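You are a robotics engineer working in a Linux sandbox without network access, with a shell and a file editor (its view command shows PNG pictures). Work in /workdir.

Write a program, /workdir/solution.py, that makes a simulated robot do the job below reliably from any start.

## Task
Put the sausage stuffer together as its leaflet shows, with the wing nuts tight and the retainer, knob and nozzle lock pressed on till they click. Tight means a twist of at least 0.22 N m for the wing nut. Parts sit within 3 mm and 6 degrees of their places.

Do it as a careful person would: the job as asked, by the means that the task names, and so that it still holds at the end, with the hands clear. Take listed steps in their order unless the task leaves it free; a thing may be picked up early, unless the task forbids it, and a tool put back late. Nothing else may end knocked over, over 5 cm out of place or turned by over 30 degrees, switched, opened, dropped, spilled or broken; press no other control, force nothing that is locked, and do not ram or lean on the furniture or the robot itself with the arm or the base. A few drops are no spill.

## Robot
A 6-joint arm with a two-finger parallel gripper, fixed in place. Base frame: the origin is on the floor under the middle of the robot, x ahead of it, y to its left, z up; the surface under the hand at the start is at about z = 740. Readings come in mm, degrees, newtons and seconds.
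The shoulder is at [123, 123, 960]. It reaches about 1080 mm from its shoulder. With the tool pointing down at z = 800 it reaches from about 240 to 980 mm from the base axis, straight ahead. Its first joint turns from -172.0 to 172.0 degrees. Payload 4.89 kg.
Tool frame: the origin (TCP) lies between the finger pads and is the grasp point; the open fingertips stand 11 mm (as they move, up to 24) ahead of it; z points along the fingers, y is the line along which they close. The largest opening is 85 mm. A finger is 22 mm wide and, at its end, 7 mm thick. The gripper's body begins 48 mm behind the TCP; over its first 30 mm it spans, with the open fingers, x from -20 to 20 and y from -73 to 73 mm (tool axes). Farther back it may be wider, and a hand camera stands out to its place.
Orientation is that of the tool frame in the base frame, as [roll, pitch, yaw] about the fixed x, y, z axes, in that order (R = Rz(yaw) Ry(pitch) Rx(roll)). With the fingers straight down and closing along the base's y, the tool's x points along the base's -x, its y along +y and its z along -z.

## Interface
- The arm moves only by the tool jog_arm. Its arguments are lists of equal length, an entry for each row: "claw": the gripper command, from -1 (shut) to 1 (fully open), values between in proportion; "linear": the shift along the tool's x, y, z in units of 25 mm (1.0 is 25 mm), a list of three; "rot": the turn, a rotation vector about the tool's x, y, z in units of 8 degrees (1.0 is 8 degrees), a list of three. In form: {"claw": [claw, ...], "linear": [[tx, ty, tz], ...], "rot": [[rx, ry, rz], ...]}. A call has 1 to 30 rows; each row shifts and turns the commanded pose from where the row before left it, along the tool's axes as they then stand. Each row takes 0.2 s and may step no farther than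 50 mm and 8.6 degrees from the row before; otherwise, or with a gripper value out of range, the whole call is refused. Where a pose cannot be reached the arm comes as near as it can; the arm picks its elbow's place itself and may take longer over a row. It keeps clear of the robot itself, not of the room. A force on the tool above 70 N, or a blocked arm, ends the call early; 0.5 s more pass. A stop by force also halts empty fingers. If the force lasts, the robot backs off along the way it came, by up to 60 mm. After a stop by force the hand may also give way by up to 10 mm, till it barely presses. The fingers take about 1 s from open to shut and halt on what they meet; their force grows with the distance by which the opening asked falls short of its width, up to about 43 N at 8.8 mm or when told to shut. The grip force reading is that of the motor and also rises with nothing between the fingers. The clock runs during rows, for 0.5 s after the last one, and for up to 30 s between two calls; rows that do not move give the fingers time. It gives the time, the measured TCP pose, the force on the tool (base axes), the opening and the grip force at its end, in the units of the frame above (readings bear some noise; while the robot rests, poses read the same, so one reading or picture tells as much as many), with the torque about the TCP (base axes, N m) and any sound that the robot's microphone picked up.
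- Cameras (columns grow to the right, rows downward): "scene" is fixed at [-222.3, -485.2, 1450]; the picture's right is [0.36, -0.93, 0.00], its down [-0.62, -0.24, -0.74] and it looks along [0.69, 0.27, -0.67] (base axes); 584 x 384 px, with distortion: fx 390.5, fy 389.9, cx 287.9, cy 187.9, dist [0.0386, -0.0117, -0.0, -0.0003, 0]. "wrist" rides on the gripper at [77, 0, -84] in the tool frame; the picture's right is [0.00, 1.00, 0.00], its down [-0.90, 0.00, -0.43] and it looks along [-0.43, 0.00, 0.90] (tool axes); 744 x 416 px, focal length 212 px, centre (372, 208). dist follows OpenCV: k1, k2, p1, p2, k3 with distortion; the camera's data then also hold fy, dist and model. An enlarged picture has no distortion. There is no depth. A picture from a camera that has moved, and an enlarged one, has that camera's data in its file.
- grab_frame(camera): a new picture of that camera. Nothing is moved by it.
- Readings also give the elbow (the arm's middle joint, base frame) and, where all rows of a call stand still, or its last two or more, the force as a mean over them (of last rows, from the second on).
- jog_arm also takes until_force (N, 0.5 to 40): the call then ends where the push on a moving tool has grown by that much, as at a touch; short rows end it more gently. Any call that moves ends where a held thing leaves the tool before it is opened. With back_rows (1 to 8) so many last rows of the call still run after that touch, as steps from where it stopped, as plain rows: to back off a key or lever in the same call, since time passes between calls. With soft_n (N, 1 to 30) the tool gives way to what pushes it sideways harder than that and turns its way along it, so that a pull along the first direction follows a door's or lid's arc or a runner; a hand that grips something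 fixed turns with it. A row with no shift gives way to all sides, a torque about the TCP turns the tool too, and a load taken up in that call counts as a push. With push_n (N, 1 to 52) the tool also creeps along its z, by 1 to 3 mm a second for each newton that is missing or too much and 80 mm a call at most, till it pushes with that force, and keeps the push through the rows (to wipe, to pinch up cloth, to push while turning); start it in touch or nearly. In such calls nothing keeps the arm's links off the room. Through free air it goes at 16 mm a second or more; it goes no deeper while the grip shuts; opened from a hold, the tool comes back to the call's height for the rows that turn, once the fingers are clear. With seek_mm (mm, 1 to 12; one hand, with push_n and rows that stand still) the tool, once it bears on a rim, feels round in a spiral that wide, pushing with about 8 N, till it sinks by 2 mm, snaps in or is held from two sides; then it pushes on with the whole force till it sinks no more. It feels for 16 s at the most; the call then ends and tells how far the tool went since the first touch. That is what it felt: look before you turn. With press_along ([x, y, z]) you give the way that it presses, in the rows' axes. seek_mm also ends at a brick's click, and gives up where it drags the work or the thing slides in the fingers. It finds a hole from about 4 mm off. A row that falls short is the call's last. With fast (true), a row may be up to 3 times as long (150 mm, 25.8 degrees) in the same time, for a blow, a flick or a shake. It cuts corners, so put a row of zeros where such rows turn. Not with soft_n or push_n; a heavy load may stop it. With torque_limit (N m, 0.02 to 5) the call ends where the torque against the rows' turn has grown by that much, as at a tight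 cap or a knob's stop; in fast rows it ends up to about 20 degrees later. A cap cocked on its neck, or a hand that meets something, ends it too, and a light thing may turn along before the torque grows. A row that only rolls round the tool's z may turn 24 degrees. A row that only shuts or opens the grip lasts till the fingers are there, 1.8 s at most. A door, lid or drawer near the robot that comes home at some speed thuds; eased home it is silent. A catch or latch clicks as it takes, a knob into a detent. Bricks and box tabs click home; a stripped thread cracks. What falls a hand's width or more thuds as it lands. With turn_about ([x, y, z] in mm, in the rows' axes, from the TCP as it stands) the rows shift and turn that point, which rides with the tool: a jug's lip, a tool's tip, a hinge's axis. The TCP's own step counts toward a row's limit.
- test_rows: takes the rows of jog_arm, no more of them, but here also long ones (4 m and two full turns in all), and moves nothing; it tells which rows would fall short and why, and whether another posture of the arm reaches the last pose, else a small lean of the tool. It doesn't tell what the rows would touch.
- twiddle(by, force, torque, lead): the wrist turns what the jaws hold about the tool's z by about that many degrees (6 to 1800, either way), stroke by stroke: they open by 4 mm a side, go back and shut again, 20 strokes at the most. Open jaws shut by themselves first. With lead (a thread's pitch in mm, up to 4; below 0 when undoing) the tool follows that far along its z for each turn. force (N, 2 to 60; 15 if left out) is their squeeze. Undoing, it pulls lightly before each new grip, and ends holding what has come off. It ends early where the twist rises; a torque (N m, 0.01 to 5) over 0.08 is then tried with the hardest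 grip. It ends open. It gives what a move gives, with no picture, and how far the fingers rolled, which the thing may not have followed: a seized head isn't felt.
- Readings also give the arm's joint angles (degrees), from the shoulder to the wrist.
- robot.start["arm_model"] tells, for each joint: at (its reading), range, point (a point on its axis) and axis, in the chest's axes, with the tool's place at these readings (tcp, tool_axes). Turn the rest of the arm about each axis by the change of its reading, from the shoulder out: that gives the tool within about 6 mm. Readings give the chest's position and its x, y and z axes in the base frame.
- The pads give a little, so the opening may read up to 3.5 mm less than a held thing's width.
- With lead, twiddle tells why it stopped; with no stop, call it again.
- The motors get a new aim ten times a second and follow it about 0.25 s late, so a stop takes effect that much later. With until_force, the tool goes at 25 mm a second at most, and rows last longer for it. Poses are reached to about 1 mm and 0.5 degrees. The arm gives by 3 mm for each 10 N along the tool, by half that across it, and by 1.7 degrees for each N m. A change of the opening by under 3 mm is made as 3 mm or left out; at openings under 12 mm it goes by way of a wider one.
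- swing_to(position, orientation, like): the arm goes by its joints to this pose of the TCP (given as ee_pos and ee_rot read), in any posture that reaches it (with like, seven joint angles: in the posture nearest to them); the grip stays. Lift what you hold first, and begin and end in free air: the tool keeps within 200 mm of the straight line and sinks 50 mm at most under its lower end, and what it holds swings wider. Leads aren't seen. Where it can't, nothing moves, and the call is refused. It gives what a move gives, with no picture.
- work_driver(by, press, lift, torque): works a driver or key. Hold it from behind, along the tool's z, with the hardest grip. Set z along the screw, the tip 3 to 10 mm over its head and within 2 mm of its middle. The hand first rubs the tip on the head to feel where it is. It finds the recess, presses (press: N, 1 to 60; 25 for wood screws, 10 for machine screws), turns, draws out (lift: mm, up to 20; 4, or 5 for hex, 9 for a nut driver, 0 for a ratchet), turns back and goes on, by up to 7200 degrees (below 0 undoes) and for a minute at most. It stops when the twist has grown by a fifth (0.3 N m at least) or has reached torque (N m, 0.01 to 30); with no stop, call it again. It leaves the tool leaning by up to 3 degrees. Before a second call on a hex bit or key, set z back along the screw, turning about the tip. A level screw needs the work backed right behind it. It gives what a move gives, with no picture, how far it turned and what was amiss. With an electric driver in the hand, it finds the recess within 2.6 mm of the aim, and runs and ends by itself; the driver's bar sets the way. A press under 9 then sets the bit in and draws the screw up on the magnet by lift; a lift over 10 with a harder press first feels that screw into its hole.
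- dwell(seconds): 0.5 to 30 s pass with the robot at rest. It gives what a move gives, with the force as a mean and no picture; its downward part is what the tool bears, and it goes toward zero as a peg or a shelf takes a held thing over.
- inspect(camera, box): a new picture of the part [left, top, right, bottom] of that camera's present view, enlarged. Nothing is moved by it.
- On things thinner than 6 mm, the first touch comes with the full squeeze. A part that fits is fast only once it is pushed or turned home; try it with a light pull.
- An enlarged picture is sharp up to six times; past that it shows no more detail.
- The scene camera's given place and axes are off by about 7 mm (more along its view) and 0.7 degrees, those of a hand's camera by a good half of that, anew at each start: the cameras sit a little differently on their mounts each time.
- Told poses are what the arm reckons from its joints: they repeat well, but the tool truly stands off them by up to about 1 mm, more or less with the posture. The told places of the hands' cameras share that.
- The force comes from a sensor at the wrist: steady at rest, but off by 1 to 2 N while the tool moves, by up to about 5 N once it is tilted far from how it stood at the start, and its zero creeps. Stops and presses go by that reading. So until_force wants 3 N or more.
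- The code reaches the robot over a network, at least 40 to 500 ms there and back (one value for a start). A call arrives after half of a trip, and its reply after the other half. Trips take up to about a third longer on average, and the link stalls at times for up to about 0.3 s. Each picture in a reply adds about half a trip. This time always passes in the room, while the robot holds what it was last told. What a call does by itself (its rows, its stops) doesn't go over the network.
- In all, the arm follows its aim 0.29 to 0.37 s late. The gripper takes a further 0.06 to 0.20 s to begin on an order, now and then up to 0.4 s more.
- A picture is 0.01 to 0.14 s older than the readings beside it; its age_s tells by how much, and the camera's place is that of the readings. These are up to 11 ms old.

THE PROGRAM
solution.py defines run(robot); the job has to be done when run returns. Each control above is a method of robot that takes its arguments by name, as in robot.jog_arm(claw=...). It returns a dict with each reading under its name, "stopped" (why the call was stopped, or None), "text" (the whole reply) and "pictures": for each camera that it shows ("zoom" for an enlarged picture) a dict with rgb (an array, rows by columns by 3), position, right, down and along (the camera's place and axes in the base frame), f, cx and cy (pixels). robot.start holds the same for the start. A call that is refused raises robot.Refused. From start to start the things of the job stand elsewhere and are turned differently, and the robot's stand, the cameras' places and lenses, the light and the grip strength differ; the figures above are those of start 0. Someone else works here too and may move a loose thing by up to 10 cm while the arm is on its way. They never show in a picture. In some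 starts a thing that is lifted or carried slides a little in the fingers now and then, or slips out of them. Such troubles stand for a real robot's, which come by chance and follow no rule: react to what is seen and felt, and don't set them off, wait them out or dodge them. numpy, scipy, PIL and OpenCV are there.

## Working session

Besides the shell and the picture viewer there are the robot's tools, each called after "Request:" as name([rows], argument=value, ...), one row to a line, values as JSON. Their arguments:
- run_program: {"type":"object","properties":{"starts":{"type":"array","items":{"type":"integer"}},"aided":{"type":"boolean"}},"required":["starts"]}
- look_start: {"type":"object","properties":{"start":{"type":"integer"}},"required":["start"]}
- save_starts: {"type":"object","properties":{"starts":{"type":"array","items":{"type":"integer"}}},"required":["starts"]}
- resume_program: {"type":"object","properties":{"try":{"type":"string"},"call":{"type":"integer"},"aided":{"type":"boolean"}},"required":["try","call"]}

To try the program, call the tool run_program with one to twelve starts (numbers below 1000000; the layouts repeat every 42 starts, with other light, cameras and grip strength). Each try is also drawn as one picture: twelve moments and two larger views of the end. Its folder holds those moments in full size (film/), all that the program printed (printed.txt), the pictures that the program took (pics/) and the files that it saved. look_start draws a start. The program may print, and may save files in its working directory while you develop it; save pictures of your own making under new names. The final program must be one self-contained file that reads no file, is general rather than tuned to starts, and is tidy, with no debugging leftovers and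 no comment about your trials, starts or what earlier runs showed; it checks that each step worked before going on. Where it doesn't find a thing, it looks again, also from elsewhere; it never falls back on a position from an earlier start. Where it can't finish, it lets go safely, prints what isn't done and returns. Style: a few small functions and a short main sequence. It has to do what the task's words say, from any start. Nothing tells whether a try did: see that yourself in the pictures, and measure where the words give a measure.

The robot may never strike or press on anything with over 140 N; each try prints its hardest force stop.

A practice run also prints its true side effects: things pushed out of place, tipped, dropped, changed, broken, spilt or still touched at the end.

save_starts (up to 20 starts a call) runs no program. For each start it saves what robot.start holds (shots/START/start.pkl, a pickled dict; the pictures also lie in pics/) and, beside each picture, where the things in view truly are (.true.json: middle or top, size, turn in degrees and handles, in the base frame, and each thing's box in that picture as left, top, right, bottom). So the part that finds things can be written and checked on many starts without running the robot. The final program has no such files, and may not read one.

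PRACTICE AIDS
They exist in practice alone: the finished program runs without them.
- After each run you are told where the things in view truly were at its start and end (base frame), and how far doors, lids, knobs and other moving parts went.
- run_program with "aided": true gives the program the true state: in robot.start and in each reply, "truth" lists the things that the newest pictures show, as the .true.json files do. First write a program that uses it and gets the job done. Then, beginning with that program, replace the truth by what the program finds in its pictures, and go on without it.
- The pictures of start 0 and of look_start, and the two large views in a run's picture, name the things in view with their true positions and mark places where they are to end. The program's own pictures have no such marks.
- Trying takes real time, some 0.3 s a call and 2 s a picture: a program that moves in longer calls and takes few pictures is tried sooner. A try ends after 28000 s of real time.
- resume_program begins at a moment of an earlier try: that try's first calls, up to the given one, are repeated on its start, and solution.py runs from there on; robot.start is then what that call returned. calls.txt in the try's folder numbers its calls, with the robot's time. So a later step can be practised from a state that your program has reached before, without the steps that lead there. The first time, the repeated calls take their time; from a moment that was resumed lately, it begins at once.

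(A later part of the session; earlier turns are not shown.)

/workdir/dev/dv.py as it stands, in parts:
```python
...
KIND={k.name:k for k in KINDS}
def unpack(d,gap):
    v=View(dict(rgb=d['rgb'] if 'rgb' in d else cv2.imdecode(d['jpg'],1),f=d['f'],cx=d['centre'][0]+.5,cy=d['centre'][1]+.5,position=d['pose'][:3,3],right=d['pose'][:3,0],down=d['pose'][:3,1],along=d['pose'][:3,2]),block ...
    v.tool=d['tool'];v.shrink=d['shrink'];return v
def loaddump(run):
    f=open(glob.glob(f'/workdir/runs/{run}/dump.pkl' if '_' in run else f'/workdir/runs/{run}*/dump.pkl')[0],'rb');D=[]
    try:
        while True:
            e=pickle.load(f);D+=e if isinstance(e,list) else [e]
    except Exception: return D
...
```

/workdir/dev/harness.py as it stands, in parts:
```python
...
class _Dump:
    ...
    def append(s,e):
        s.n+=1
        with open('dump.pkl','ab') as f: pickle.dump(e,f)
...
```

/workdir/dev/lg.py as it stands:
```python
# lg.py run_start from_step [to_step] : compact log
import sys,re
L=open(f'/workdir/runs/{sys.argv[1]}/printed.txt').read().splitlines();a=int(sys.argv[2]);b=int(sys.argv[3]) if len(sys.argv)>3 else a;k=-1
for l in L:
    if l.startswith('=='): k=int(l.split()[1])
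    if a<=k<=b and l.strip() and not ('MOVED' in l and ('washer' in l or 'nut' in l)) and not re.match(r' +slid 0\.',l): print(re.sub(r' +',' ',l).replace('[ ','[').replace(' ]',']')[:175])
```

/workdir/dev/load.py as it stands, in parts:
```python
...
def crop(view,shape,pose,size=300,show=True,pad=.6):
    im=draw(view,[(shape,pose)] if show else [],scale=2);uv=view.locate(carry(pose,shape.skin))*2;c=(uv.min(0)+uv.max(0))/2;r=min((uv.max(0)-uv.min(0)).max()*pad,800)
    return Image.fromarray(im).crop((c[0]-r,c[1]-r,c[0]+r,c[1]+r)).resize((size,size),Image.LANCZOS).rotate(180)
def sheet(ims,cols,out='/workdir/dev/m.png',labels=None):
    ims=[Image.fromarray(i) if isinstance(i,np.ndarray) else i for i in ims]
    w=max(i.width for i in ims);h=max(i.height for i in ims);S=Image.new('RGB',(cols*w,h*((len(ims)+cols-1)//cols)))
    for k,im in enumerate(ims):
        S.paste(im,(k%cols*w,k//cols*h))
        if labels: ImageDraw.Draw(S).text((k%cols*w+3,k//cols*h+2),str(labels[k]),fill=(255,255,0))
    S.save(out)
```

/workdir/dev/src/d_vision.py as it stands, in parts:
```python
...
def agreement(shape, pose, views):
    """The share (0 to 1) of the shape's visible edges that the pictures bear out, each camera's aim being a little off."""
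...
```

View /workdir/dev/m.png

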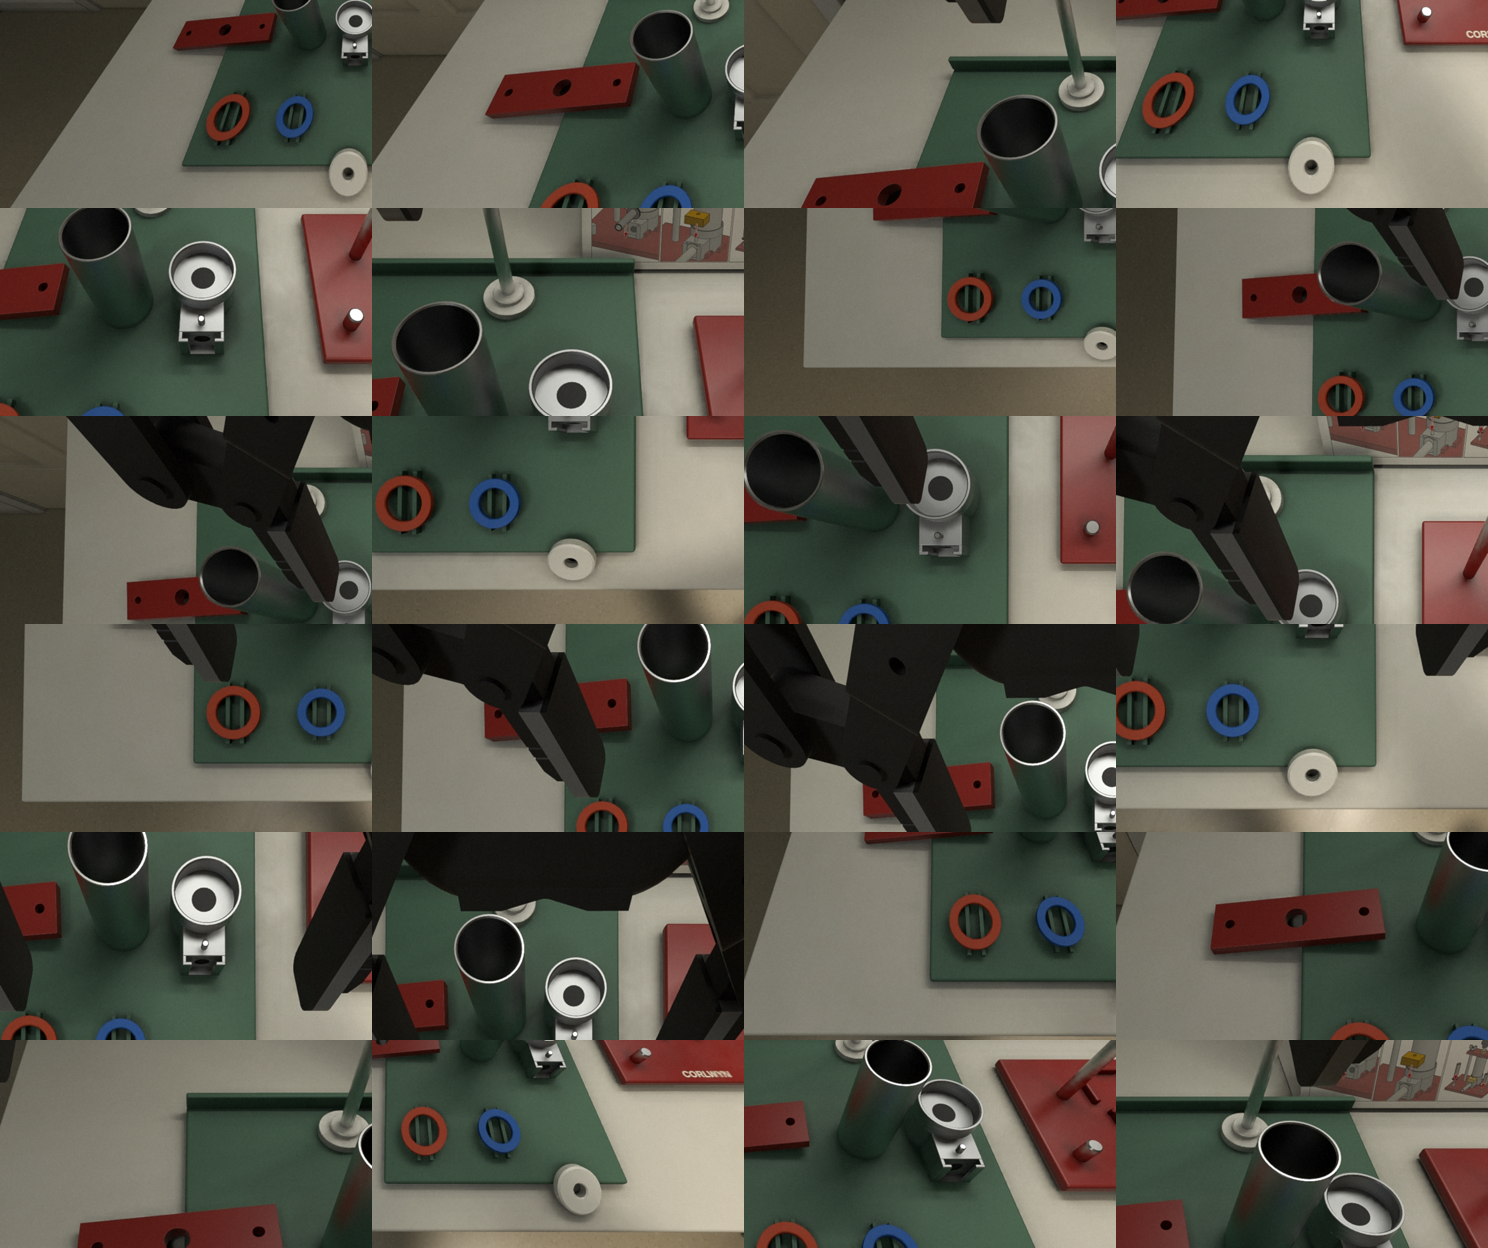

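```bash
cd /workdir/dev; python3 lg.py 027_start2 5 | head -70; python3 lg.py 027_start4 10 | head -30
```

```text
== 5 barrel 823.0 cpu 74
 #50 confirm barrel 0.84 moved [-0.3 1.1 -2.7] tilt 0.9 at [-239.8 49.8 -8.5] TRUE-est [0.4 -0.9 3.3] tilt 0/1
 #51 locate barrel 0.72 moved [0.2 -0. 0.8] tilt 0.0 at [-239. 51.9 -5.] TRUE-est [-0.1 0.3 -0.2] tilt 0/0
 plan True 2.4 w 52 tilt 24 origin in tool [-38.35 0. 101.66]
 #52 confirm barrel 0.60 moved [-0.1 -0. -0.2] tilt 0.2 at [-239. 51.7 -6.] TRUE-est [-0. 0.3 0.8] tilt 0/0
 at pick -5.5 [0.6 -0.41 -0.06] [0.2, -0.4, 2.5] 51.5 24.3
 #53 watch [0.65 0.6] [-0.2 -0. 0.3 0. 0. 0.] gap 51.5 24.9 TRUE-est [-0.1 0.5 0.6] tilt 0/0
 #54 watch [0.71 0.73] [-0.7 -0. 1. -0. -0.2 -0.] gap 51.2 24.4 TRUE-est [-0.3 0.4 0.] tilt 0/0
 #55 watch [0.82 0.76] [-0.1 -0.2 0.5 -0.1 -0. -0.] gap 51.2 24.6 TRUE-est [-0.1 1. 0.9] tilt 0/0
 lower 11.1 at [-0.5 -0.1 48.1] off [0.4 0.25] [-0.4, -0.7, -1.8] True 51.2 None
 #56 watch [0.7 0.67] [0.8 0. -0.1 0. 0.5 0.] gap 51.2 23.9 TRUE-est [-0.6 0.3 -1.8] tilt 0/0
 lower 8.6 at [-0.5 -0. 45.6] off [-0.5 0.25] [-0.5, -0.9, -1.0] True 51.2 None
 lower 11.2 at [0.1 0.6 48.2] off [0.03 0.19] [-0.2, -1.3, -1.5] True 51.2 None
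 lower 11.0 at [0.7 0.4 48.] off [0.43 -0.11] [-0.1, -1.2, -1.1] True 51.2 None
 lower 10.9 at [0.5 -0.9 47.9] off [0.13 0.13] [0.0, -1.5, -1.1] True 51.2 None
 lower 1.7 at [-0. -0.9 38.7] off [0.03 -0.34] [-0.2, -1.2, -0.6] True 51.2 None
 #57 locate barrel 0.50 moved [-3. 0.3 0.3] tilt 0.0 at [1.9 -2.5 37.3] TRUE-est [1.7 -0.1 -0.5] tilt 0/0
Trying again: the barrel is not where it should be.
 survey 0 -45 ['barrel'] 951.8
 survey -325 -65 ['barrel'] 974.4
 survey 325 -65 ['barrel'] 1012.0
 survey -200 -120 ['barrel'] 1066.6
 survey 200 -120 ['barrel'] 1098.2
 survey -380 70 ['barrel'] 1150.6
 survey 380 70 ['barrel'] 1204.8
 survey -540 -90 ['barrel'] 1244.6
 survey 540 -90 ['barrel'] 1299.3
 survey 325 -65 ['barrel'] 1352.4
 survey 0 -45 ['barrel'] 1406.2
 doubt barrel 0.56 [-49. -76. 0.] 88
 #58 locate barrel 0.28 moved [1.9 -3.3 -6.6] tilt 88.6 at [-107.6 -72.2 -7.9] TRUE-est [15.9 -84.2 103.2] tilt 0/89
 survey -325 -65 ['barrel'] 1473.2
 survey 540 -90 ['barrel'] 1495.6
 survey 380 70 ['barrel'] 1545.8
 survey 200 -120 ['barrel'] 1599.6
 survey -200 -120 ['barrel'] 1652.5
 survey -380 70 ['barrel'] 1701.8
 survey -540 -90 ['barrel'] 1753.6
Traceback (most recent call last):
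 File "solution.py", line 1721, in run
 save_state(job,k);LOG('==',k,STEPS[k].kind.name,job.arm.reading['time'],'cpu',round(time.process_time()));job.install(STEPS[k])
 ~~~~~~~~~~~^^^^^^^^^^
 File "solution.py", line 1625, in install
 if self.attempt(step):
 ~~~~~~~~~~~~^^^^^^
 File "solution.py", line 1592, in attempt
 raise Stuck(f"the {step.kind.name} is nowhere to be seen")
<run_path>.Stuck: the barrel is nowhere to be seen
== 10 wing nut 1173.8 cpu 107
 #80 locate wing nut 0.85 moved [0.1 -0.3 -0.1] tilt 90.0 at [431.5 -75. -6.9] TRUE-est [-2.1 -0.2 -0.6] tilt 89/90
 plan False 2.2 w 11.5 tilt 7 origin in tool [6.3 5.75 23.76]
 #81 confirm wing nut 0.77 moved [-1.6 -0.8 -2.4] tilt 90.8 at [433.1 -75.5 -9.2] TRUE-est [-0.5 0.6 1.8] tilt 89/91
 at pick -5.5 [-0.14 -0.53 0.31] [0.5, 0.5, 0.7] 12.1 40.3
 #82 watch [0.81 0.75] [1.2 0.2 -1.6 0.5 0. -0.2] gap 12.1 39.5 TRUE-est [-0.3 0.2 -0.6] tilt 89/90
 #83 watch [0.8 0.82] [-2.4 0.6 5.7 -3.2 0. -1.7] gap 12.1 39.7 TRUE-est [-1.2 0.2 -0.3] tilt 89/90
 slid 1.4 [-1.6 0. 4.3] -2.4
 #84 watch [0.78 0.74] [0. 0.1 -0.8 -0.1 0. -0.6] gap 12.1 40.3 TRUE-est [1.6 1.3 4.] tilt 89/90
 lower -0.4 at [385.9 -88.4 1.9] off [0.2 0.35] [0.0, 0.2, 0.5] False 12.1 None
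 #85 locate wing nut 0.88 moved [7. 2.5 0.5] tilt 89.1 at [379.4 -85. 2.7] TRUE-est [-0.6 -0.1 -0.4] tilt 90/89
 result False [317.42 -85. -169.35] 89.1
Trying again: there is no clear way for the arm.
Trying again: there is no clear way for the arm.
Trying again: there is no clear way for the arm.
Trying again: there is no clear way for the arm.
Trying again: there is no clear way for the arm.
Trying again: there is no clear way for the arm.
Trying again: there is no clear way for the arm.
Trying again: there is no clear way for the arm.
Trying again: there is no clear way for the arm.
Trying again: there is no clear way for the arm.
Trying again: there is no clear way for the arm.
Traceback (most recent call last):
 File "solution.py", line 1721, in run
 save_state(job,k);LOG('==',k,STEPS[k].kind.name,job.arm.reading['time'],'cpu',round(time.process_time()));job.install(STEPS[k])
 ~~~~~~~~~~~^^^^^^^^^^
 File "solution.py", line 1630, in install
 raise Stuck(f"the {step.kind.name} could not be fitted")
<run_path>.Stuck: the wing nut could not be fitted
```

```bash
cd /workdir/dev; cat dv.py | head -20; cat > da.py <<'EOF'
# all views of chosen dump entries: da.py run idx,idx [size] [0=no overlay]
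exec(open('/workdir/dev/dv.py').read().split("if __name__")[0])
D=loaddump(sys.argv[1]);ims=[];lab=[];size=int(sys.argv[3]) if len(sys.argv)>3 else 370
for k in map(int,sys.argv[2].split(',')):
    tag,name,P,gap,vs=D[k]
    for d in vs:
        v=unpack(d,gap);ims.append(crop(v,KIND[name].shape,P,size,len(sys.argv)<5,.7));lab.append(f'{k} {tag} {name} {agreement(KIND[name].shape,P,[v]):.2f}')
sheet(ims,min(len(ims),1480//size),labels=lab)
EOF
python3 da.py 027_start2 57,51 480
```

```text
exec(open('/workdir/dev/load.py').read())
KIND={k.name:k for k in KINDS}
def unpack(d,gap):
    v=View(dict(rgb=d['rgb'] if 'rgb' in d else cv2.imdecode(d['jpg'],1),f=d['f'],cx=d['centre'][0]+.5,cy=d['centre'][1]+.5,position=d['pose'][:3,3],right=d['pose'][:3,0],down=d['pose'][:3,1],along=d['pose'][:3,2]),blockers=[(finger_shape(gap),d['tool'])])
    v.tool=d['tool'];v.shrink=d['shrink'];return v
def loaddump(run):
    f=open(glob.glob(f'/workdir/runs/{run}/dump.pkl' if '_' in run else f'/workdir/runs/{run}*/dump.pkl')[0],'rb');D=[]
    try:
        while True:
            e=pickle.load(f);D+=e if isinstance(e,list) else [e]
    except Exception: return D
if __name__=='__main__':
    D=loaddump(sys.argv[1]);ims=[];lab=[]
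    for k,(tag,name,P,gap,vs) in enumerate(D):
        if any(all(w in f'{tag} {name} #{k}#' for w in a.split('+')) for a in sys.argv[2:]):
            for d in vs:
                v=unpack(d,gap);im=draw(v,[(KIND[name].shape if name in KIND else BASE,P)]);ims.append(cv2.resize(im[::-1,::-1],None,fx=.66,fy=.66,interpolation=cv2.INTER_AREA));lab.append(f'{k} {tag} {name}')
    sheet(ims,3,labels=lab)
```

View /workdir/dev/m.png

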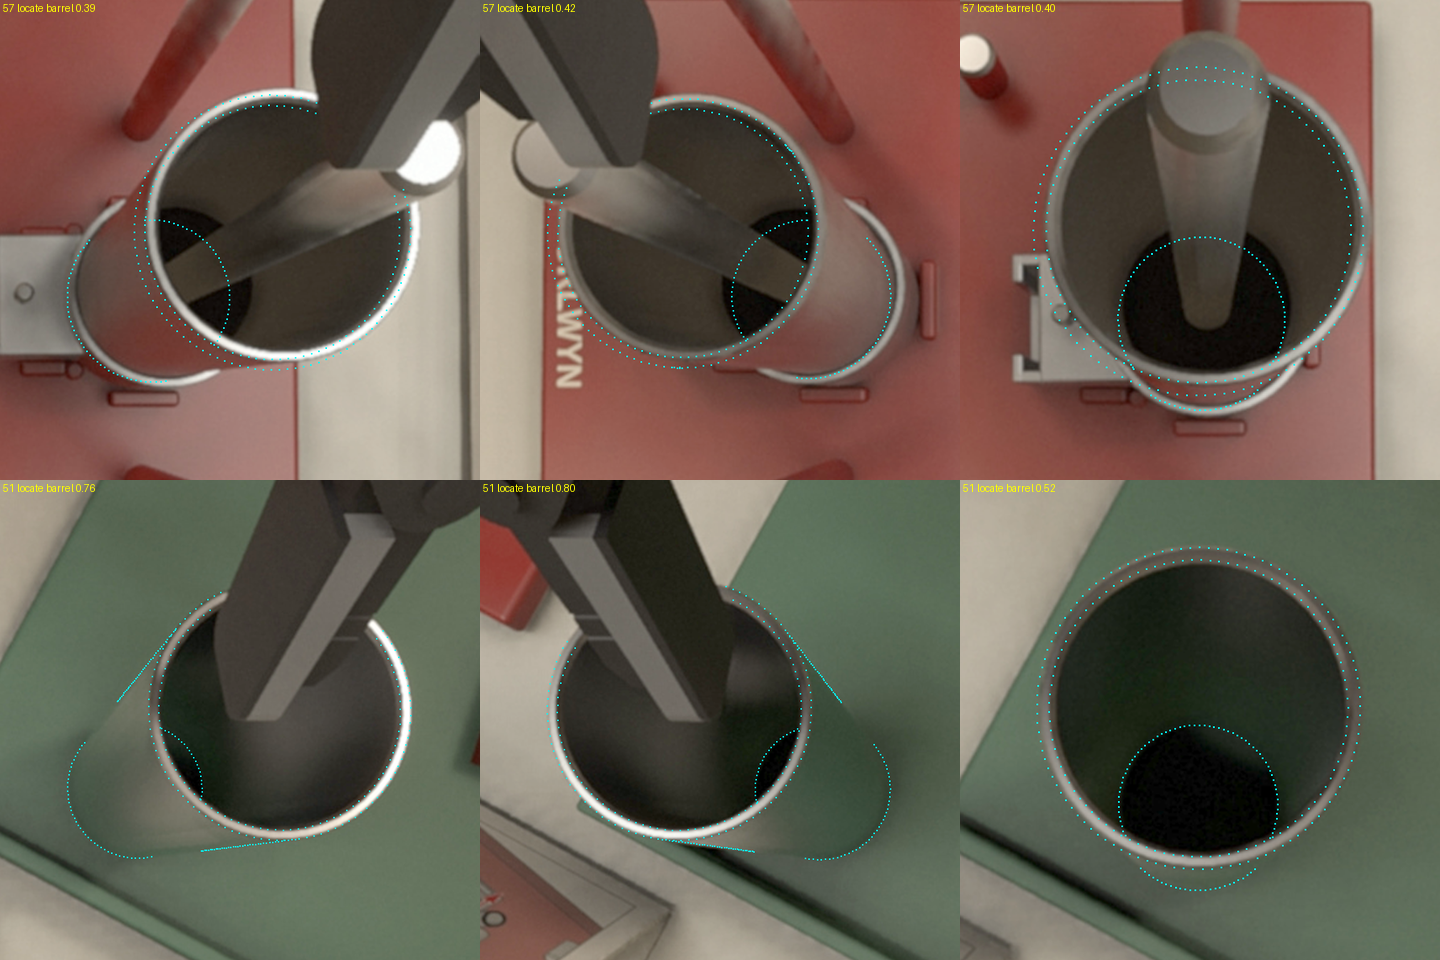

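```bash
cd /workdir/dev; tail -45 ../runs/027_start4/calls.txt | tr '\n' ';'; echo; python3 lg.py 027_start9 4 | head -64
```

```text
844 1211.7 s inspect;845 1213.3 s jog_arm;846 1213.5 s test_rows;847 1215.7 s jog_arm;848 1215.9 s inspect;849 1216.2 s test_rows;850 1218.7 s jog_arm;851 1218.8 s inspect;852 1220.4 s jog_arm;853 1221.8 s jog_arm;854 1223.3 s jog_arm;855 1225.9 s jog_arm;856 1227.4 s jog_arm;857 1228.8 s jog_arm;858 1230.8 s jog_arm;859 1231.0 s test_rows;860 1233.4 s jog_arm;861 1233.6 s inspect;862 1233.8 s test_rows;863 1236.5 s jog_arm;864 1236.7 s inspect;865 1236.9 s test_rows;866 1239.4 s jog_arm;867 1239.5 s inspect;868 1240.4 s test_rows;869 1241.9 s jog_arm;870 1242.4 s test_rows;871 1243.9 s jog_arm;872 1244.5 s test_rows;873 1245.9 s jog_arm;874 1246.5 s test_rows;875 1247.9 s jog_arm;876 1248.5 s test_rows;877 1250.0 s jog_arm;878 1250.5 s test_rows;879 1251.9 s jog_arm;880 1252.5 s test_rows;881 1253.9 s jog_arm;882 1254.4 s test_rows;883 1255.8 s jog_arm;884 1256.4 s test_rows;885 1257.9 s jog_arm;886 1258.4 s test_rows;887 1259.8 s jog_arm;888 1260.5 s test_rows;
== 4 retainer disc 536.8 cpu 97
 #48 confirm barrel 0.76 moved [0.7 -0.5 -1.] tilt 0.1 at [-313.2 6.1 -6.6] TRUE-est [-1.4 -1.5 1.1] tilt 0/0
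 #49 locate retainer disc 0.86 moved [-0.8 -1. 0.] tilt 0.0 at [-233.2 -47.9 -5.5] TRUE-est [-0.5 -1. -0.4] tilt 0/0
 plan True 6.5 w 44 tilt 42 origin in tool [11.53 -0. 21.95]
 #50 confirm retainer disc 0.81 moved [-0.8 -0.5 1.] tilt 0.4 at [-232.2 -48.2 -5.] TRUE-est [0.3 -0.5 -0.9] tilt 0/0
 at pick -2.5 [-0.49 -0.11 0.37] [0.4, -3.4, 2.9] 43.2 26.7
 #51 watch [0.88 0.83] [0.2 0.4 -1. 0. -0.5 -0.] gap 43.2 26.7 TRUE-est [-0.4 -0.1 0.1] tilt 0/0
 #52 watch [0.89 0.84] [-0.2 -0. 0.3 0. -0. -0.] gap 43.2 26.5 TRUE-est [-0.1 -0.1 0.] tilt 0/0
 #53 watch [0.89 0.84] [-0.3 -0. 0.6 0. 0.2 -0.] gap 43.2 26.9 TRUE-est [-0.9 -0.2 0.1] tilt 0/0
 lower 160.4 at [-0.7 -0.6 212.4] off [0.89 0.11] [0.4, -3.1, -1.5] True 43.2 None
 #54 watch [0.91 0.86] [-0.2 -0. 0.5 -0. 0.2 0.] gap 43.2 27.0 TRUE-est [-0.1 -1.2 -0.3] tilt 0/0
 lower 159.8 at [-0.5 -0.7 211.8] off [-0.34 0.04] [0.1, -3.2, -1.5] True 43.2 None
 lower -0.2 at [0.2 -0.3 51.8] off [0.04 0.17] [0.3, -2.6, 1.7] False 43.2 None
 #55 locate retainer disc 0.85 moved [0.8 -0.1 0.6] tilt 0.0 at [-0.4 -0.6 52.6] TRUE-est [-0.5 -1.8 -0.4] tilt 0/0
 press tilt 54 cam 105
 press [-0.6 0.3 1.9] [0.1, -4.0, -0.7] 20.5 None
 press [-0.6 0.1 0.5] [0.0, -4.4, 1.5] 20.5 None
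 press [-0.7 0.2 0.3] [0.2, -4.3, 5.5] 20.5 None
 press [-0.4 0.2 0.2] [-1.4, -4.1, 10.4] 20.5 None
 press [-0.7 0.3 -0.] [0.3, -4.3, 14.6] 20.5 None
 press [-0.3 0.1 -1.1] [-1.3, -4.4, 17.3] 20.5 snap
 #56 locate retainer disc 0.84 moved [0.3 -0.9 2.7] tilt 5.4 at [-0.4 0.4 55.3] TRUE-est [-0.8 -0.9 -4.] tilt 0/5
 result False [1.55 -0.8 4.28] 5.4
 #57 locate retainer disc 0.87 moved [-0.2 0.9 -3.3] tilt 0.0 at [-0.4 -0.5 52.] TRUE-est [-0.6 -1.8 -0.8] tilt 0/0
 plan True 13.8 w 44 tilt 42 origin in tool [9.83 0. 22.07]
 #58 confirm retainer disc 0.84 moved [-0.5 0.5 1.1] tilt 0.2 at [-0.5 -1.2 53.1] TRUE-est [-0.1 -2.3 -1.9] tilt 0/0
 at pick -5.5 [0.06 -0.64 0.65] [0.6, -2.4, -1.6] 42.9 26.0
 #59 watch [0.89 0.53] [0.5 0.4 0.4 -0.1 -0.3 0.1] gap 42.9 25.7 TRUE-est [-0.4 -1.6 -0.8] tilt 0/0
 !! MOVED plunger [593. -310. 881.] [594. -311. 1059.] tilt 0 t 725.2 hand [590. -304. 1009.]
 !! MOVED piston seal [593. -310. 803.] [594. -310. 981.] tilt 0 t 725.2 hand [590. -304. 1009.]
 #60 watch [0.82 0.54] [0.1 -0. -0.1 0. 0.2 -0.] gap 42.9 26.2 TRUE-est [-0.1 -1.6 -0.8] tilt 0/0
 #61 watch [0.81 0.55] [0. -0. 0. 0. 0.2 -0.] gap 42.9 25.8 TRUE-est [-0.5 -1.6 -0.7] tilt 0/0
 lower -0.2 at [0.4 -0.6 51.8] off [0.23 -0.65] [-0.3, -2.5, -0.7] True 42.9 None
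 #62 locate retainer disc 0.84 moved [0.9 -0.5 -0.8] tilt 0.0 at [-0.1 -0.2 51.2] TRUE-est [-0.6 -1.3 -0.] tilt 0/0
 press tilt 54 cam 75
 press [0.4 0.7 2.] [0.3, -2.5, -0.8] 19.8 None
 press [0.3 1. 0.6] [0.5, -3.0, 2.0] 19.8 None
 press [0.3 1.1 0.5] [0.2, -3.0, 6.7] 19.8 None
 press [0.2 1. 0.4] [0.1, -0.8, 11.0] 19.8 None
 press [0.2 1. 0.3] [-0.2, -1.0, 15.1] 20.5 None
 press [0.2 1.1 0.2] [-0.1, -3.0, 17.6] 19.8 None
 press [0.1 1. 0.1] [-0.2, -1.1, 22.3] 20.5 None
 press [-0. 1. 0.2] [0.0, -3.2, 27.2] 20.5 None
 press [-0. 1.1 -0.] [-0.3, -3.3, 31.5] 20.5 None
 press [-0.1 1. -0.1] [-0.3, -1.1, 36.1] 20.5 None
Trying again: the retainer disc does not click.
 #63 locate plunger 0.80 moved [1. -1.1 -0.1] tilt 0.0 at [0.2 0.3 36.8] TRUE-est [-0.7 -0.7 -0.1] tilt 0/0
 #64 locate retainer disc 0.94 moved [0.2 -0.2 0.5] tilt 0.0 at [-0.1 0. 51.7] TRUE-est [-0.8 -1.2 -0.5] tilt 0/0
 press tilt 42 cam 75
 press [-0.8 0.1 2.3] [-0.5, -0.3, 0.2] 19.5 None
 press [-0.7 0. 0.2] [-0.6, 0.3, 0.6] 19.5 None
 press [-0.6 -0.1 -0.3] [-0.8, 0.8, 4.8] 19.5 None
 press [-0.7 -0.3 -0.4] [-1.2, 1.2, 8.6] 19.5 None
 press [-0.6 -0.5 -0.5] [-1.8, 1.7, 13.9] 19.5 None
 press [-0.5 -0.6 -0.5] [-2.2, 2.2, 19.2] 19.5 None
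 press [-0.4 -0.6 -0.6] [-2.8, 1.0, 24.3] 19.5 None
 press [-0.2 -0.7 -0.7] [-3.0, 1.4, 29.5] 19.8 None
 press [-0.3 -0.8 -0.7] [-1.4, 1.8, 34.9] 19.8 None
 press [0. -0.8 -0.8] [-1.4, 2.3, 40.2] 19.8 None
Trying again: the retainer disc does not click.
 #65 locate plunger 0.82 moved [0.5 -0.5 0.2] tilt 0.0 at [0.2 1.1 37.1] TRUE-est [-1.3 -1.2 -0.4] tilt 0/0
 #66 locate retainer disc 0.93 moved [0.5 -0.8 -0.3] tilt 0.0 at [0.1 0.9 51.4] TRUE-est [-1.2 -1.3 -0.2] tilt 0/0
 press tilt 54 cam 75
 press [-0.3 -0.4 2.2] [0.6, -3.1, -0.5] 20.5 NoneException ignored on flushing sys.stdout:
BrokenPipeError: [Errno 32] Broken pipe
```

```bash
cd /workdir/dev; python3 lg.py 027_start17 4 | grep -v confirm | head -64
```

```text
== 4 retainer disc 726.0 cpu 67
 #40 locate retainer disc 0.86 moved [0. 0.3 0.1] tilt 0.0 at [-176.1 -213.8 -5.3] TRUE-est [1.1 -0.1 -0.9] tilt 0/0
 plan True 6.0 w 44 tilt 42 origin in tool [11.53 -0. 21.95]
 at pick -5.5 [-0.33 -0.48 0.43] [1.9, -0.8, 0.9] 43.9 31.6
 #42 watch [0.9 0.85] [-0.1 0.3 -0.6 -0.1 -0. 0.] gap 43.9 31.8 TRUE-est [1.2 -0.5 0.6] tilt 0/0
 #43 watch [0.89 0.84] [-0. -0.1 0. -0. -0. 0.] gap 43.9 31.2 TRUE-est [1.3 -0.4 0.2] tilt 0/0
 #44 watch [0.94 0.89] [-0.3 -0.1 0.4 -0. -0.1 0.] gap 43.9 31.1 TRUE-est [1.6 -1.2 0.5] tilt 0/0
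 lower 159.8 at [-0. 0.3 211.8] off [-0.43 -0.52] [2.7, -0.3, -1.0] True 43.9 None
 #45 watch [0.94 0.89] [-0.4 -0.1 0.5 -0. -0.1 0.] gap 43.9 31.3 TRUE-est [1.8 -1.3 -0.2] tilt 0/0
 lower 160.6 at [-1.5 1.5 212.6] off [0.47 -0.42] [2.7, -0.3, -0.8] True 43.9 None
 lower 159.8 at [-0.7 1.2 211.8] off [0.17 0.15] [2.1, -0.4, -0.5] True 43.9 None
 lower 159.0 at [0.2 0.7 211.] off [0.17 -0.15] [2.5, 0.0, -1.3] True 43.9 None
 lower -0.3 at [0.1 -0.3 51.7] off [-0.1 -0.25] [3.0, -0.7, 0.5] False 43.9 None
 #46 locate retainer disc 0.89 moved [-1.6 0.1 0.4] tilt 0.0 at [0.2 -0.8 52.4] TRUE-est [1.1 -1.8 -0.7] tilt 0/0
 press tilt 48 cam 90
 press [-0.2 0.7 2.4] [2.4, 0.2, -0.1] 20.0 None
 press [-0.3 0.8 0.4] [2.7, -0.2, 0.4] 20.0 None
 press [-0.4 0.9 -0.4] [3.0, -0.4, 2.4] 20.3 None
 press [-0.4 1. -0.6] [2.8, -0.3, 6.1] 20.3 None
 press [-0.4 1. -0.7] [2.7, 0.0, 10.3] 20.3 None
 press [-0.5 0.9 -1.] [2.5, -0.2, 14.6] 20.3 None
 press [-0.6 1.1 -1.5] [2.1, 0.4, 16.3] 20.3 None
 press [-0.1 1.1 -2.1] [3.0, 0.3, 20.8] 20.3 snap
 #47 locate retainer disc 0.75 moved [1.2 0. 5.4] tilt 0.0 at [-0.7 0. 57.9] TRUE-est [0.9 -1.8 -7.1] tilt 0/0
 result False [-0.32 0.11 6.89] 0.0
 #48 locate retainer disc 0.89 moved [-0.7 -0.1 -6.7] tilt 0.0 at [-0.2 -0.3 51.2] TRUE-est [1.5 -1.7 -0.4] tilt 0/0
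 plan True 10.8 w 44 tilt 48 origin in tool [11.09 0. 22.61]
 at pick -5.5 [-0. -0.84 0.25] [1.9, -0.2, 0.1] 43.2 29.8
 #50 watch [0.9 0.82] [-0.3 0.3 0.9 -0. 0. 0.] gap 43.2 30.3 TRUE-est [2. -1.1 -0.4] tilt 0/0
 !! MOVED plunger [665. -240. 881.] [664. -241. 1060.] tilt 0 t 979.5 hand [656. -234. 1009.]
 !! MOVED piston seal [664. -240. 803.] [664. -241. 982.] tilt 0 t 979.5 hand [656. -234. 1009.]
 #51 watch [0.87 0.77] [0. -0. -0.1 0. 0. -0.] gap 43.2 29.7 TRUE-est [1.5 -1.2 -0.2] tilt 0/0
 #52 watch [0.85 0.76] [0. 0. -0.1 0. 0. -0.] gap 43.2 29.6 TRUE-est [1.8 -0.9 0.] tilt 0/0
 lower -0.6 at [-1.4 0.1 51.4] off [0.2 0.52] [2.2, -0.1, -1.5] False 43.2 None
 #53 locate retainer disc 0.89 moved [0.7 0.8 -0.9] tilt 0.0 at [-1.9 0.2 51.1] TRUE-est [1.9 -1.5 -0.3] tilt 0/0
 press tilt 42 cam 75
 press [0.2 0.2 1.9] [-2.6, -1.3, 2.0] 19.6 None
 press [0.3 -0.1 0.3] [-2.9, -0.9, 3.5] 19.6 None
 press [0.3 -0.1 0.2] [-3.2, -0.6, 7.5] 19.6 None
 press [0.4 -0.2 0.2] [-3.8, 0.2, 12.7] 19.6 None
 press [0.6 -0.4 0.1] [-4.5, 0.6, 18.1] 19.6 None
 press [0.6 -0.4 -0.] [-3.5, -0.5, 22.7] 19.6 None
 press [0.4 -0.6 -0.] [-2.1, 1.0, 27.9] 19.6 None
 press [0.7 -0.5 -0.1] [-4.4, 0.8, 33.2] 19.6 None
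 press [0.7 -0.8 -0.2] [-3.3, 2.1, 38.3] 20.0 None
Trying again: the retainer disc does not click.
 #54 locate plunger 0.85 moved [1.5 -0.7 -0.1] tilt 0.0 at [-1.5 2. 37.] TRUE-est [1. -1. -0.7] tilt 0/0
 #55 locate retainer disc 0.95 moved [0.5 -1.4 0.3] tilt 0.0 at [-1.4 1.6 51.4] TRUE-est [1.4 -1.2 -0.6] tilt 0/0
 press tilt 48 cam 90
 press [0.1 0. 1.7] [2.7, -0.1, -0.3] 20.0 None
 press [-0. 0.1 -0.5] [2.8, -0.3, -0.2] 20.0 None
 press [-0. 0.1 -0.7] [2.5, -0.6, 3.8] 20.0 None
 press [-0.1 0.2 -0.8] [2.1, -0.9, 8.5] 20.0 None
 press [-0.2 0.3 -1.] [1.6, -0.5, 12.4] 20.0 None
 press [-0.2 0.2 -0.9] [1.4, -0.5, 16.7] 20.0 None
 press [-0.2 0.3 -0.9] [1.2, -0.8, 20.9] 20.0 None
 press [-0.1 0.3 -1.] [1.5, -0.7, 23.2] 20.0 None
 press [-0.1 0.3 -1.1] [0.8, -0.6, 26.9] 20.3 None
 press [-0. 0.4 -1.2] [0.7, -0.6, 30.8] 20.3 None
 press [-0.2 0.3 -1.3] [2.2, 0.8, 34.7] 20.3 None
 press [-0.1 0.4 -1.4] [0.4, -0.2, 39.1] 20.3 None
Trying again: the retainer disc does not click.
 #56 locate plunger 0.84 moved [0.3 0.1 0.3] tilt 0.0 at [-1.8 2.1 37.3] TRUE-est [1.7 -1.1 -1.] tilt 0/0
 #57 locate retainer disc 0.96 moved [0.5 -0. 0.2] tilt 0.0 at [-1.7 1.9 51.6] TRUE-est [0.9 -1.1 -0.8] tilt 0/0
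```

```bash
cd /workdir/dev; python3 lg.py 027_start3 13 14 | grep -v 'confirm\|press' | head -44;  python3 lg.py 027_start8 13 14 | grep -v 'confirm\|press' | head -54
```

```text
== 13 steel nozzle 1724.6 cpu 133
 #118 locate steel nozzle 0.81 moved [-1.4 -1.4 0.9] tilt 94.5 at [310.6 -138.6 9.5] TRUE-est [0.7 -0.4 0.] tilt 17/94
 plan True 1.8 w 16.6 tilt 10 origin in tool [-33.67 0. 19.9]
 at pick -3.6 [-0.17 0.03 0.15] [-0.6, 0.2, -2.3] 16.1 30.5
 #120 watch [0.85 0.71] [-0. -0.1 -0.2 -0. 0.3 -0.] gap 16.1 30.4 TRUE-est [0.7 -0.4 -0.5] tilt 16/94
 #121 watch [0.88 0.85] [-0.2 -0. 0.3 -0. -0.2 -0.] gap 16.1 30.7 TRUE-est [0.6 -0.7 -0.5] tilt 16/94
 #122 watch [0.89 0.84] [0.2 0.1 -0.2 -0. 0.1 -0.1] gap 16.1 29.8 TRUE-est [0.4 0. -0.3] tilt 15/90
 lower 0.2 at [-0.1 -50.4 16.2] off [0.22 0.47] [0.1, -0.2, -1.1] True 16.1 None
 #123 locate steel nozzle 0.85 moved [0.4 0.3 -0.6] tilt 90.8 at [-0.1 -50.2 15.9] TRUE-est [-0.1 0.4 -0.5] tilt 15/91
 result True [-0.52 -0.11 -0.07] 0.8
== 14 nozzle lock 1786.3 cpu 135
 #124 locate nozzle lock 0.96 moved [-2. -1.3 -0.4] tilt 25.2 at [423.3 -64.4 -6.3] unseen
 plan True 4.7 w 38 tilt 48 origin in tool [3.31 0. 26.8]
 at pick -3.6 [-0.86 0.67 0.19] [-0.8, 0.8, -2.4] 38.1 30.0
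 #126 watch [0.91 0.86] [0. 0.4 -0.2 -0.7 -0.6 0.3] gap 38.1 29.9 unseen
 #127 watch [0.91 0.85] [-0.2 -0.1 0.2 0.2 -0. -0.1] gap 38.1 30.3 unseen
 #128 watch [0.9 0.85] [-0.1 -0.2 0.2 0.3 -0.2 -0.1] gap 38.1 29.7 unseen
 lower 6.6 at [0. -41.8 39.6] off [0.24 0.26] [0.5, 0.6, -2.1] True 38.1 None
 #129 watch [0.89 0.84] [-0. -0.3 0.1 0.6 -0.1 -0.2] gap 38.1 29.9 unseen
 lower 6.8 at [-0.1 -40.8 39.8] off [0.04 -0.34] [-0.9, 0.5, -1.7] True 38.1 None
 lower 6.6 at [0.6 -41.1 39.6] off [-0.16 0.23] [0.2, 1.1, -2.0] True 38.1 None
 lower 6.7 at [0.9 -41.8 39.7] off [0.14 0.53] [0.0, 0.6, -1.8] True 38.1 None
 lower 7.3 at [1.5 -42.3 40.3] off [-0.16 -0.34] [0.1, 0.5, -2.3] True 38.1 None
 lower 7.4 at [-0.8 -42.8 40.4] off [0.64 0.7] [-0.2, 0.7, -2.2] True 38.1 None
 lower 6.9 at [-0.2 -42. 39.9] off [-0.26 -0.2] [0.6, -0.1, -1.9] True 38.1 None
 #130 watch [0.89 0.84] [-0. -0.3 0.1 0.5 -0. -0.2] gap 38.1 29.6 unseen
 lower 7.5 at [-1.4 -40.3 40.5] off [0.24 0.26] [-0.5, 0.4, -2.2] True 38.1 None
 lower 7.8 at [0.3 -38.9 40.8] off [0.52 -0.76] [-0.5, 0.9, -2.0] True 38.1 None
 lower 7.5 at [0.9 -39.9 40.5] off [0.32 0.26] [-0.3, 1.0, -1.9] True 38.1 None
 lower 7.6 at [2. -41. 40.6] off [0.06 0.26] [-0.5, 0.7, -2.3] True 38.1 None
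 lower 7.6 at [2.4 -42. 40.6] off [-0.04 -0.06] [0.1, 0.8, -1.7] True 38.1 None
 lower 7.6 at [2. -43. 40.5] off [-0.06 -0.24] [-0.5, 0.8, -1.8] True 38.1 None
 #131 watch [0.89 0.84] [0. -0.3 0.1 0.5 -0. -0.2] gap 38.1 29.5 unseen
 lower 7.4 at [0.4 -44.2 40.3] off [-0.14 0.59] [-0.4, 0.7, -2.1] True 38.1 None
 lower 7.2 at [-0.2 -43.3 40.2] off [-0.04 -0.34] [-0.6, 0.8, -1.9] True 38.1 None
 lower 7.7 at [-1.4 -43.1 40.7] off [-0.28 0.36] [-0.5, 1.3, -1.4] True 38.1 None
 lower 7.5 at [-1.5 -41.8 40.5] off [-0.28 0.19] [-0.5, 1.0, -1.8] True 38.1 None
Trying again: the nozzle lock does not go in.
 #132 locate outlet cup 0.67 moved [-0. 0.1 -0.9] tilt 0.0 at [0.2 0.2 -1.5] TRUE-est [0.1 -0.4 1.3] tilt 0/0
 #133 locate nozzle lock 0.96 moved [-0.5 0.3 0.1] tilt 24.3 at [424.1 -65.7 -6.4] unseen
 plan True 8.6 w 38 tilt 48 origin in tool [3.31 -0. 26.8]
 at pick -3.6 [-0.12 0.37 -0.41] [-1.4, 0.3, -2.6] 38.1 28.3
 #135 watch [0.9 0.85] [-0.1 0.2 -0.3 -0.3 -0.5 0.1] gap 38.1 29.0 unseen
 #136 watch [0.9 0.85] [-0.2 -0. 0.2 0.1 -0. -0.] gap 38.1 28.6 unseen
== 13 steel nozzle 2122.0 cpu 137
 #154 locate steel nozzle 0.78 moved [-0. 0.7 -0.5] tilt 94.3 at [417.3 32.6 8.7] TRUE-est [-0.2 0.1 -0.4] tilt 16/94
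 plan True 1.6 w 16.6 tilt 10 origin in tool [-33.67 -0. 19.9]
 at pick -3.6 [-0.64 0.05 -0.22] [0.2, 0.3, 1.7] 16.0 44.3
 #156 watch [0.79 0.59] [0.9 0. -0.7 0. 1. 0.1] gap 16.0 44.1 TRUE-est [-0.1 0.3 -1.3] tilt 16/94
 #157 watch [0.83 0.78] [-0.7 0.1 1. -0. -0.8 -0.] gap 16.0 44.4 TRUE-est [-0.3 0.6 -1.1] tilt 16/94
 #158 watch [0.9 0.85] [-0.5 0. 0.6 -0. -0.8 -0.2] gap 16.0 43.2 TRUE-est [-0.4 -0.2 -0.8] tilt 15/90
 lower 29.3 at [1. -50.8 45.4] off [-0.65 -0.38] [-0.9, 1.6, 1.1] True 16.0 None
 #159 watch [0.88 0.66] [-0.7 0. 0.9 -0. -1.2 -0.2] gap 16.0 44.2 TRUE-est [0.7 0.1 -0.9] tilt 15/90
 lower 30.3 at [-0.3 -49. 46.3] off [0.57 -0.7] [-0.2, 1.3, 2.3] True 16.0 None
 lower 30.3 at [0.4 -49.2 46.4] off [0.38 -0.2] [-0.4, 1.0, 1.3] True 16.0 None
 lower 29.7 at [1. -50.3 45.8] off [0.21 0.22] [-0.8, 1.7, 1.3] True 16.0 None
 lower 28.8 at [0.6 -51.3 44.9] off [0.29 0.28] [-1.1, 1.5, 0.6] True 16.0 None
 lower 0.4 at [0.1 -51.3 16.5] off [0.21 -0.21] [-0.7, 1.6, 2.9] False 16.0 None
 #160 locate steel nozzle 0.81 moved [-0.4 0.2 -0.6] tilt 90.8 at [0.4 -51.1 16.] TRUE-est [0.4 0.2 -1.1] tilt 15/91
 result True [0.08 -0.02 0.46] 0.8
== 14 nozzle lock 2217.3 cpu 140
 #163 locate nozzle lock 0.95 moved [0. 0.5 0.4] tilt 0.0 at [387.8 -62.2 -5.3] unseen
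 plan True 2.9 w 38 tilt 24 origin in tool [2.23 0. 28.36]
 at pick -3.6 [-0.12 -0.45 -0.28] [-1.9, 0.9, 3.9] 38.1 41.6
 #165 watch [0.87 0.8] [-1.4 -0. 1.1 0.2 -0.9 -0.1] gap 38.1 42.0 unseen
 #166 watch [0.89 0.84] [-0.2 -0. 0.3 -0.1 -0.1 0.] gap 38.1 42.1 unseen
 #167 watch [0.9 0.85] [1.3 -0.2 0.8 0.4 -0.3 -0.2] gap 38.1 41.2 unseen
 slid 1.5 [1.1 0. 1.1] -0.3
 #168 watch [0.89 0.84] [0.3 -0.1 -0.4 0.1 -0.1 -0.] gap 38.1 41.7 unseen
 lower 7.6 at [0.4 -41.9 40.6] off [0.01 -0.19] [-2.0, 1.9, 1.8] True 38.1 None
 #169 watch [0.89 0.84] [0.3 -0.1 -0.4 0.1 0.1 -0.] gap 38.1 41.5 unseen
 lower 7.7 at [-0.3 -41.7 40.7] off [-0.29 0.11] [-1.2, 1.9, 1.9] True 38.1 None
 lower 7.7 at [0.3 -40.6 40.7] off [0.51 -0.22] [-1.4, 1.7, 1.6] True 38.1 None
 lower 7.7 at [1.4 -41.5 40.7] off [0.11 -0.32] [-1.1, 1.9, 1.3] True 38.1 None
 lower 6.9 at [0.5 -43.1 39.9] off [0.11 0.61] [-1.6, 2.2, 1.3] True 38.1 None
 lower 6.9 at [-0.4 -43. 39.9] off [0.31 0.24] [-1.5, 2.2, 1.2] True 38.1 None
 lower 6.9 at [-0.4 -42.8 39.9] off [-0.49 0.14] [-1.3, 1.9, 1.2] True 38.1 None
 #170 watch [0.89 0.84] [0.5 -0.1 -0.6 -0.1 0.1 0.] gap 38.1 41.9 unseen
 lower 7.4 at [-1.2 -40.9 40.4] off [-0.19 0.21] [-1.5, 1.9, 1.3] True 38.1 None
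 lower 7.5 at [-0.5 -40. 40.5] off [0.39 0.29] [-1.3, 1.4, 1.4] True 38.1 None
 lower 7.6 at [1. -40. 40.6] off [0.39 -0.09] [-1.7, 1.6, 1.7] True 38.1 None
 lower 7.5 at [2.6 -41.3 40.5] off [-0.47 -0.29] [-1.4, 1.6, 2.2] True 38.1 None
 lower 7.6 at [2.5 -42.4 40.6] off [-0.17 -0.21] [-1.7, 2.0, 1.6] True 38.1 None
 lower 7.6 at [2.1 -43.3 40.6] off [-0.19 -0.39] [-1.2, 1.9, 1.8] True 38.1 None
 #171 watch [0.89 0.84] [0.2 -0. -0.3 -0.1 0. 0.] gap 38.1 41.7 unseen
 lower 6.4 at [-0.1 -43.8 39.4] off [0.63 0.33] [-1.2, 1.5, 0.7] True 38.1 None
 lower 6.7 at [-0.2 -44.3 39.7] off [-0.67 0.01] [-1.7, 1.2, 1.2] True 38.1 None
 lower 7.0 at [-0.8 -43. 40.] off [-0.51 -0.49] [-1.5, 2.0, 1.2] True 38.1 None
 lower 7.6 at [-1.8 -41.9 40.6] off [-0.01 0.13] [-1.6, 2.3, 1.4] True 38.1 None
Trying again: the nozzle lock does not go in.
 #172 locate outlet cup 0.64 moved [-0.4 0.5 -1.2] tilt 0.0 at [0.1 -0.7 -1.5] TRUE-est [0.2 -0. 0.9] tilt 0/0
 #175 locate nozzle lock 0.95 moved [-0.1 -0.5 0.4] tilt 0.0 at [387.8 -62.3 -5.4] unseen
 plan True 6.9 w 38 tilt 24 origin in tool [2.23 -0. 28.36]
 at pick -3.6 [0.27 0.07 0.14] [-2.2, 0.8, 3.7] 38.1 41.6
 #177 watch [0.85 0.84] [-1.8 0.1 1.6 -0.2 -0.9 0.1] gap 38.1 41.5 unseen
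 #178 watch [0.89 0.84] [0. -0. 0. 0.1 -0.1 -0.] gap 38.1 41.2 unseen
Trying again: the nozzle lock slipped out of the fingers.
 survey 0 -45 ['nozzle lock'] 2462.7
```

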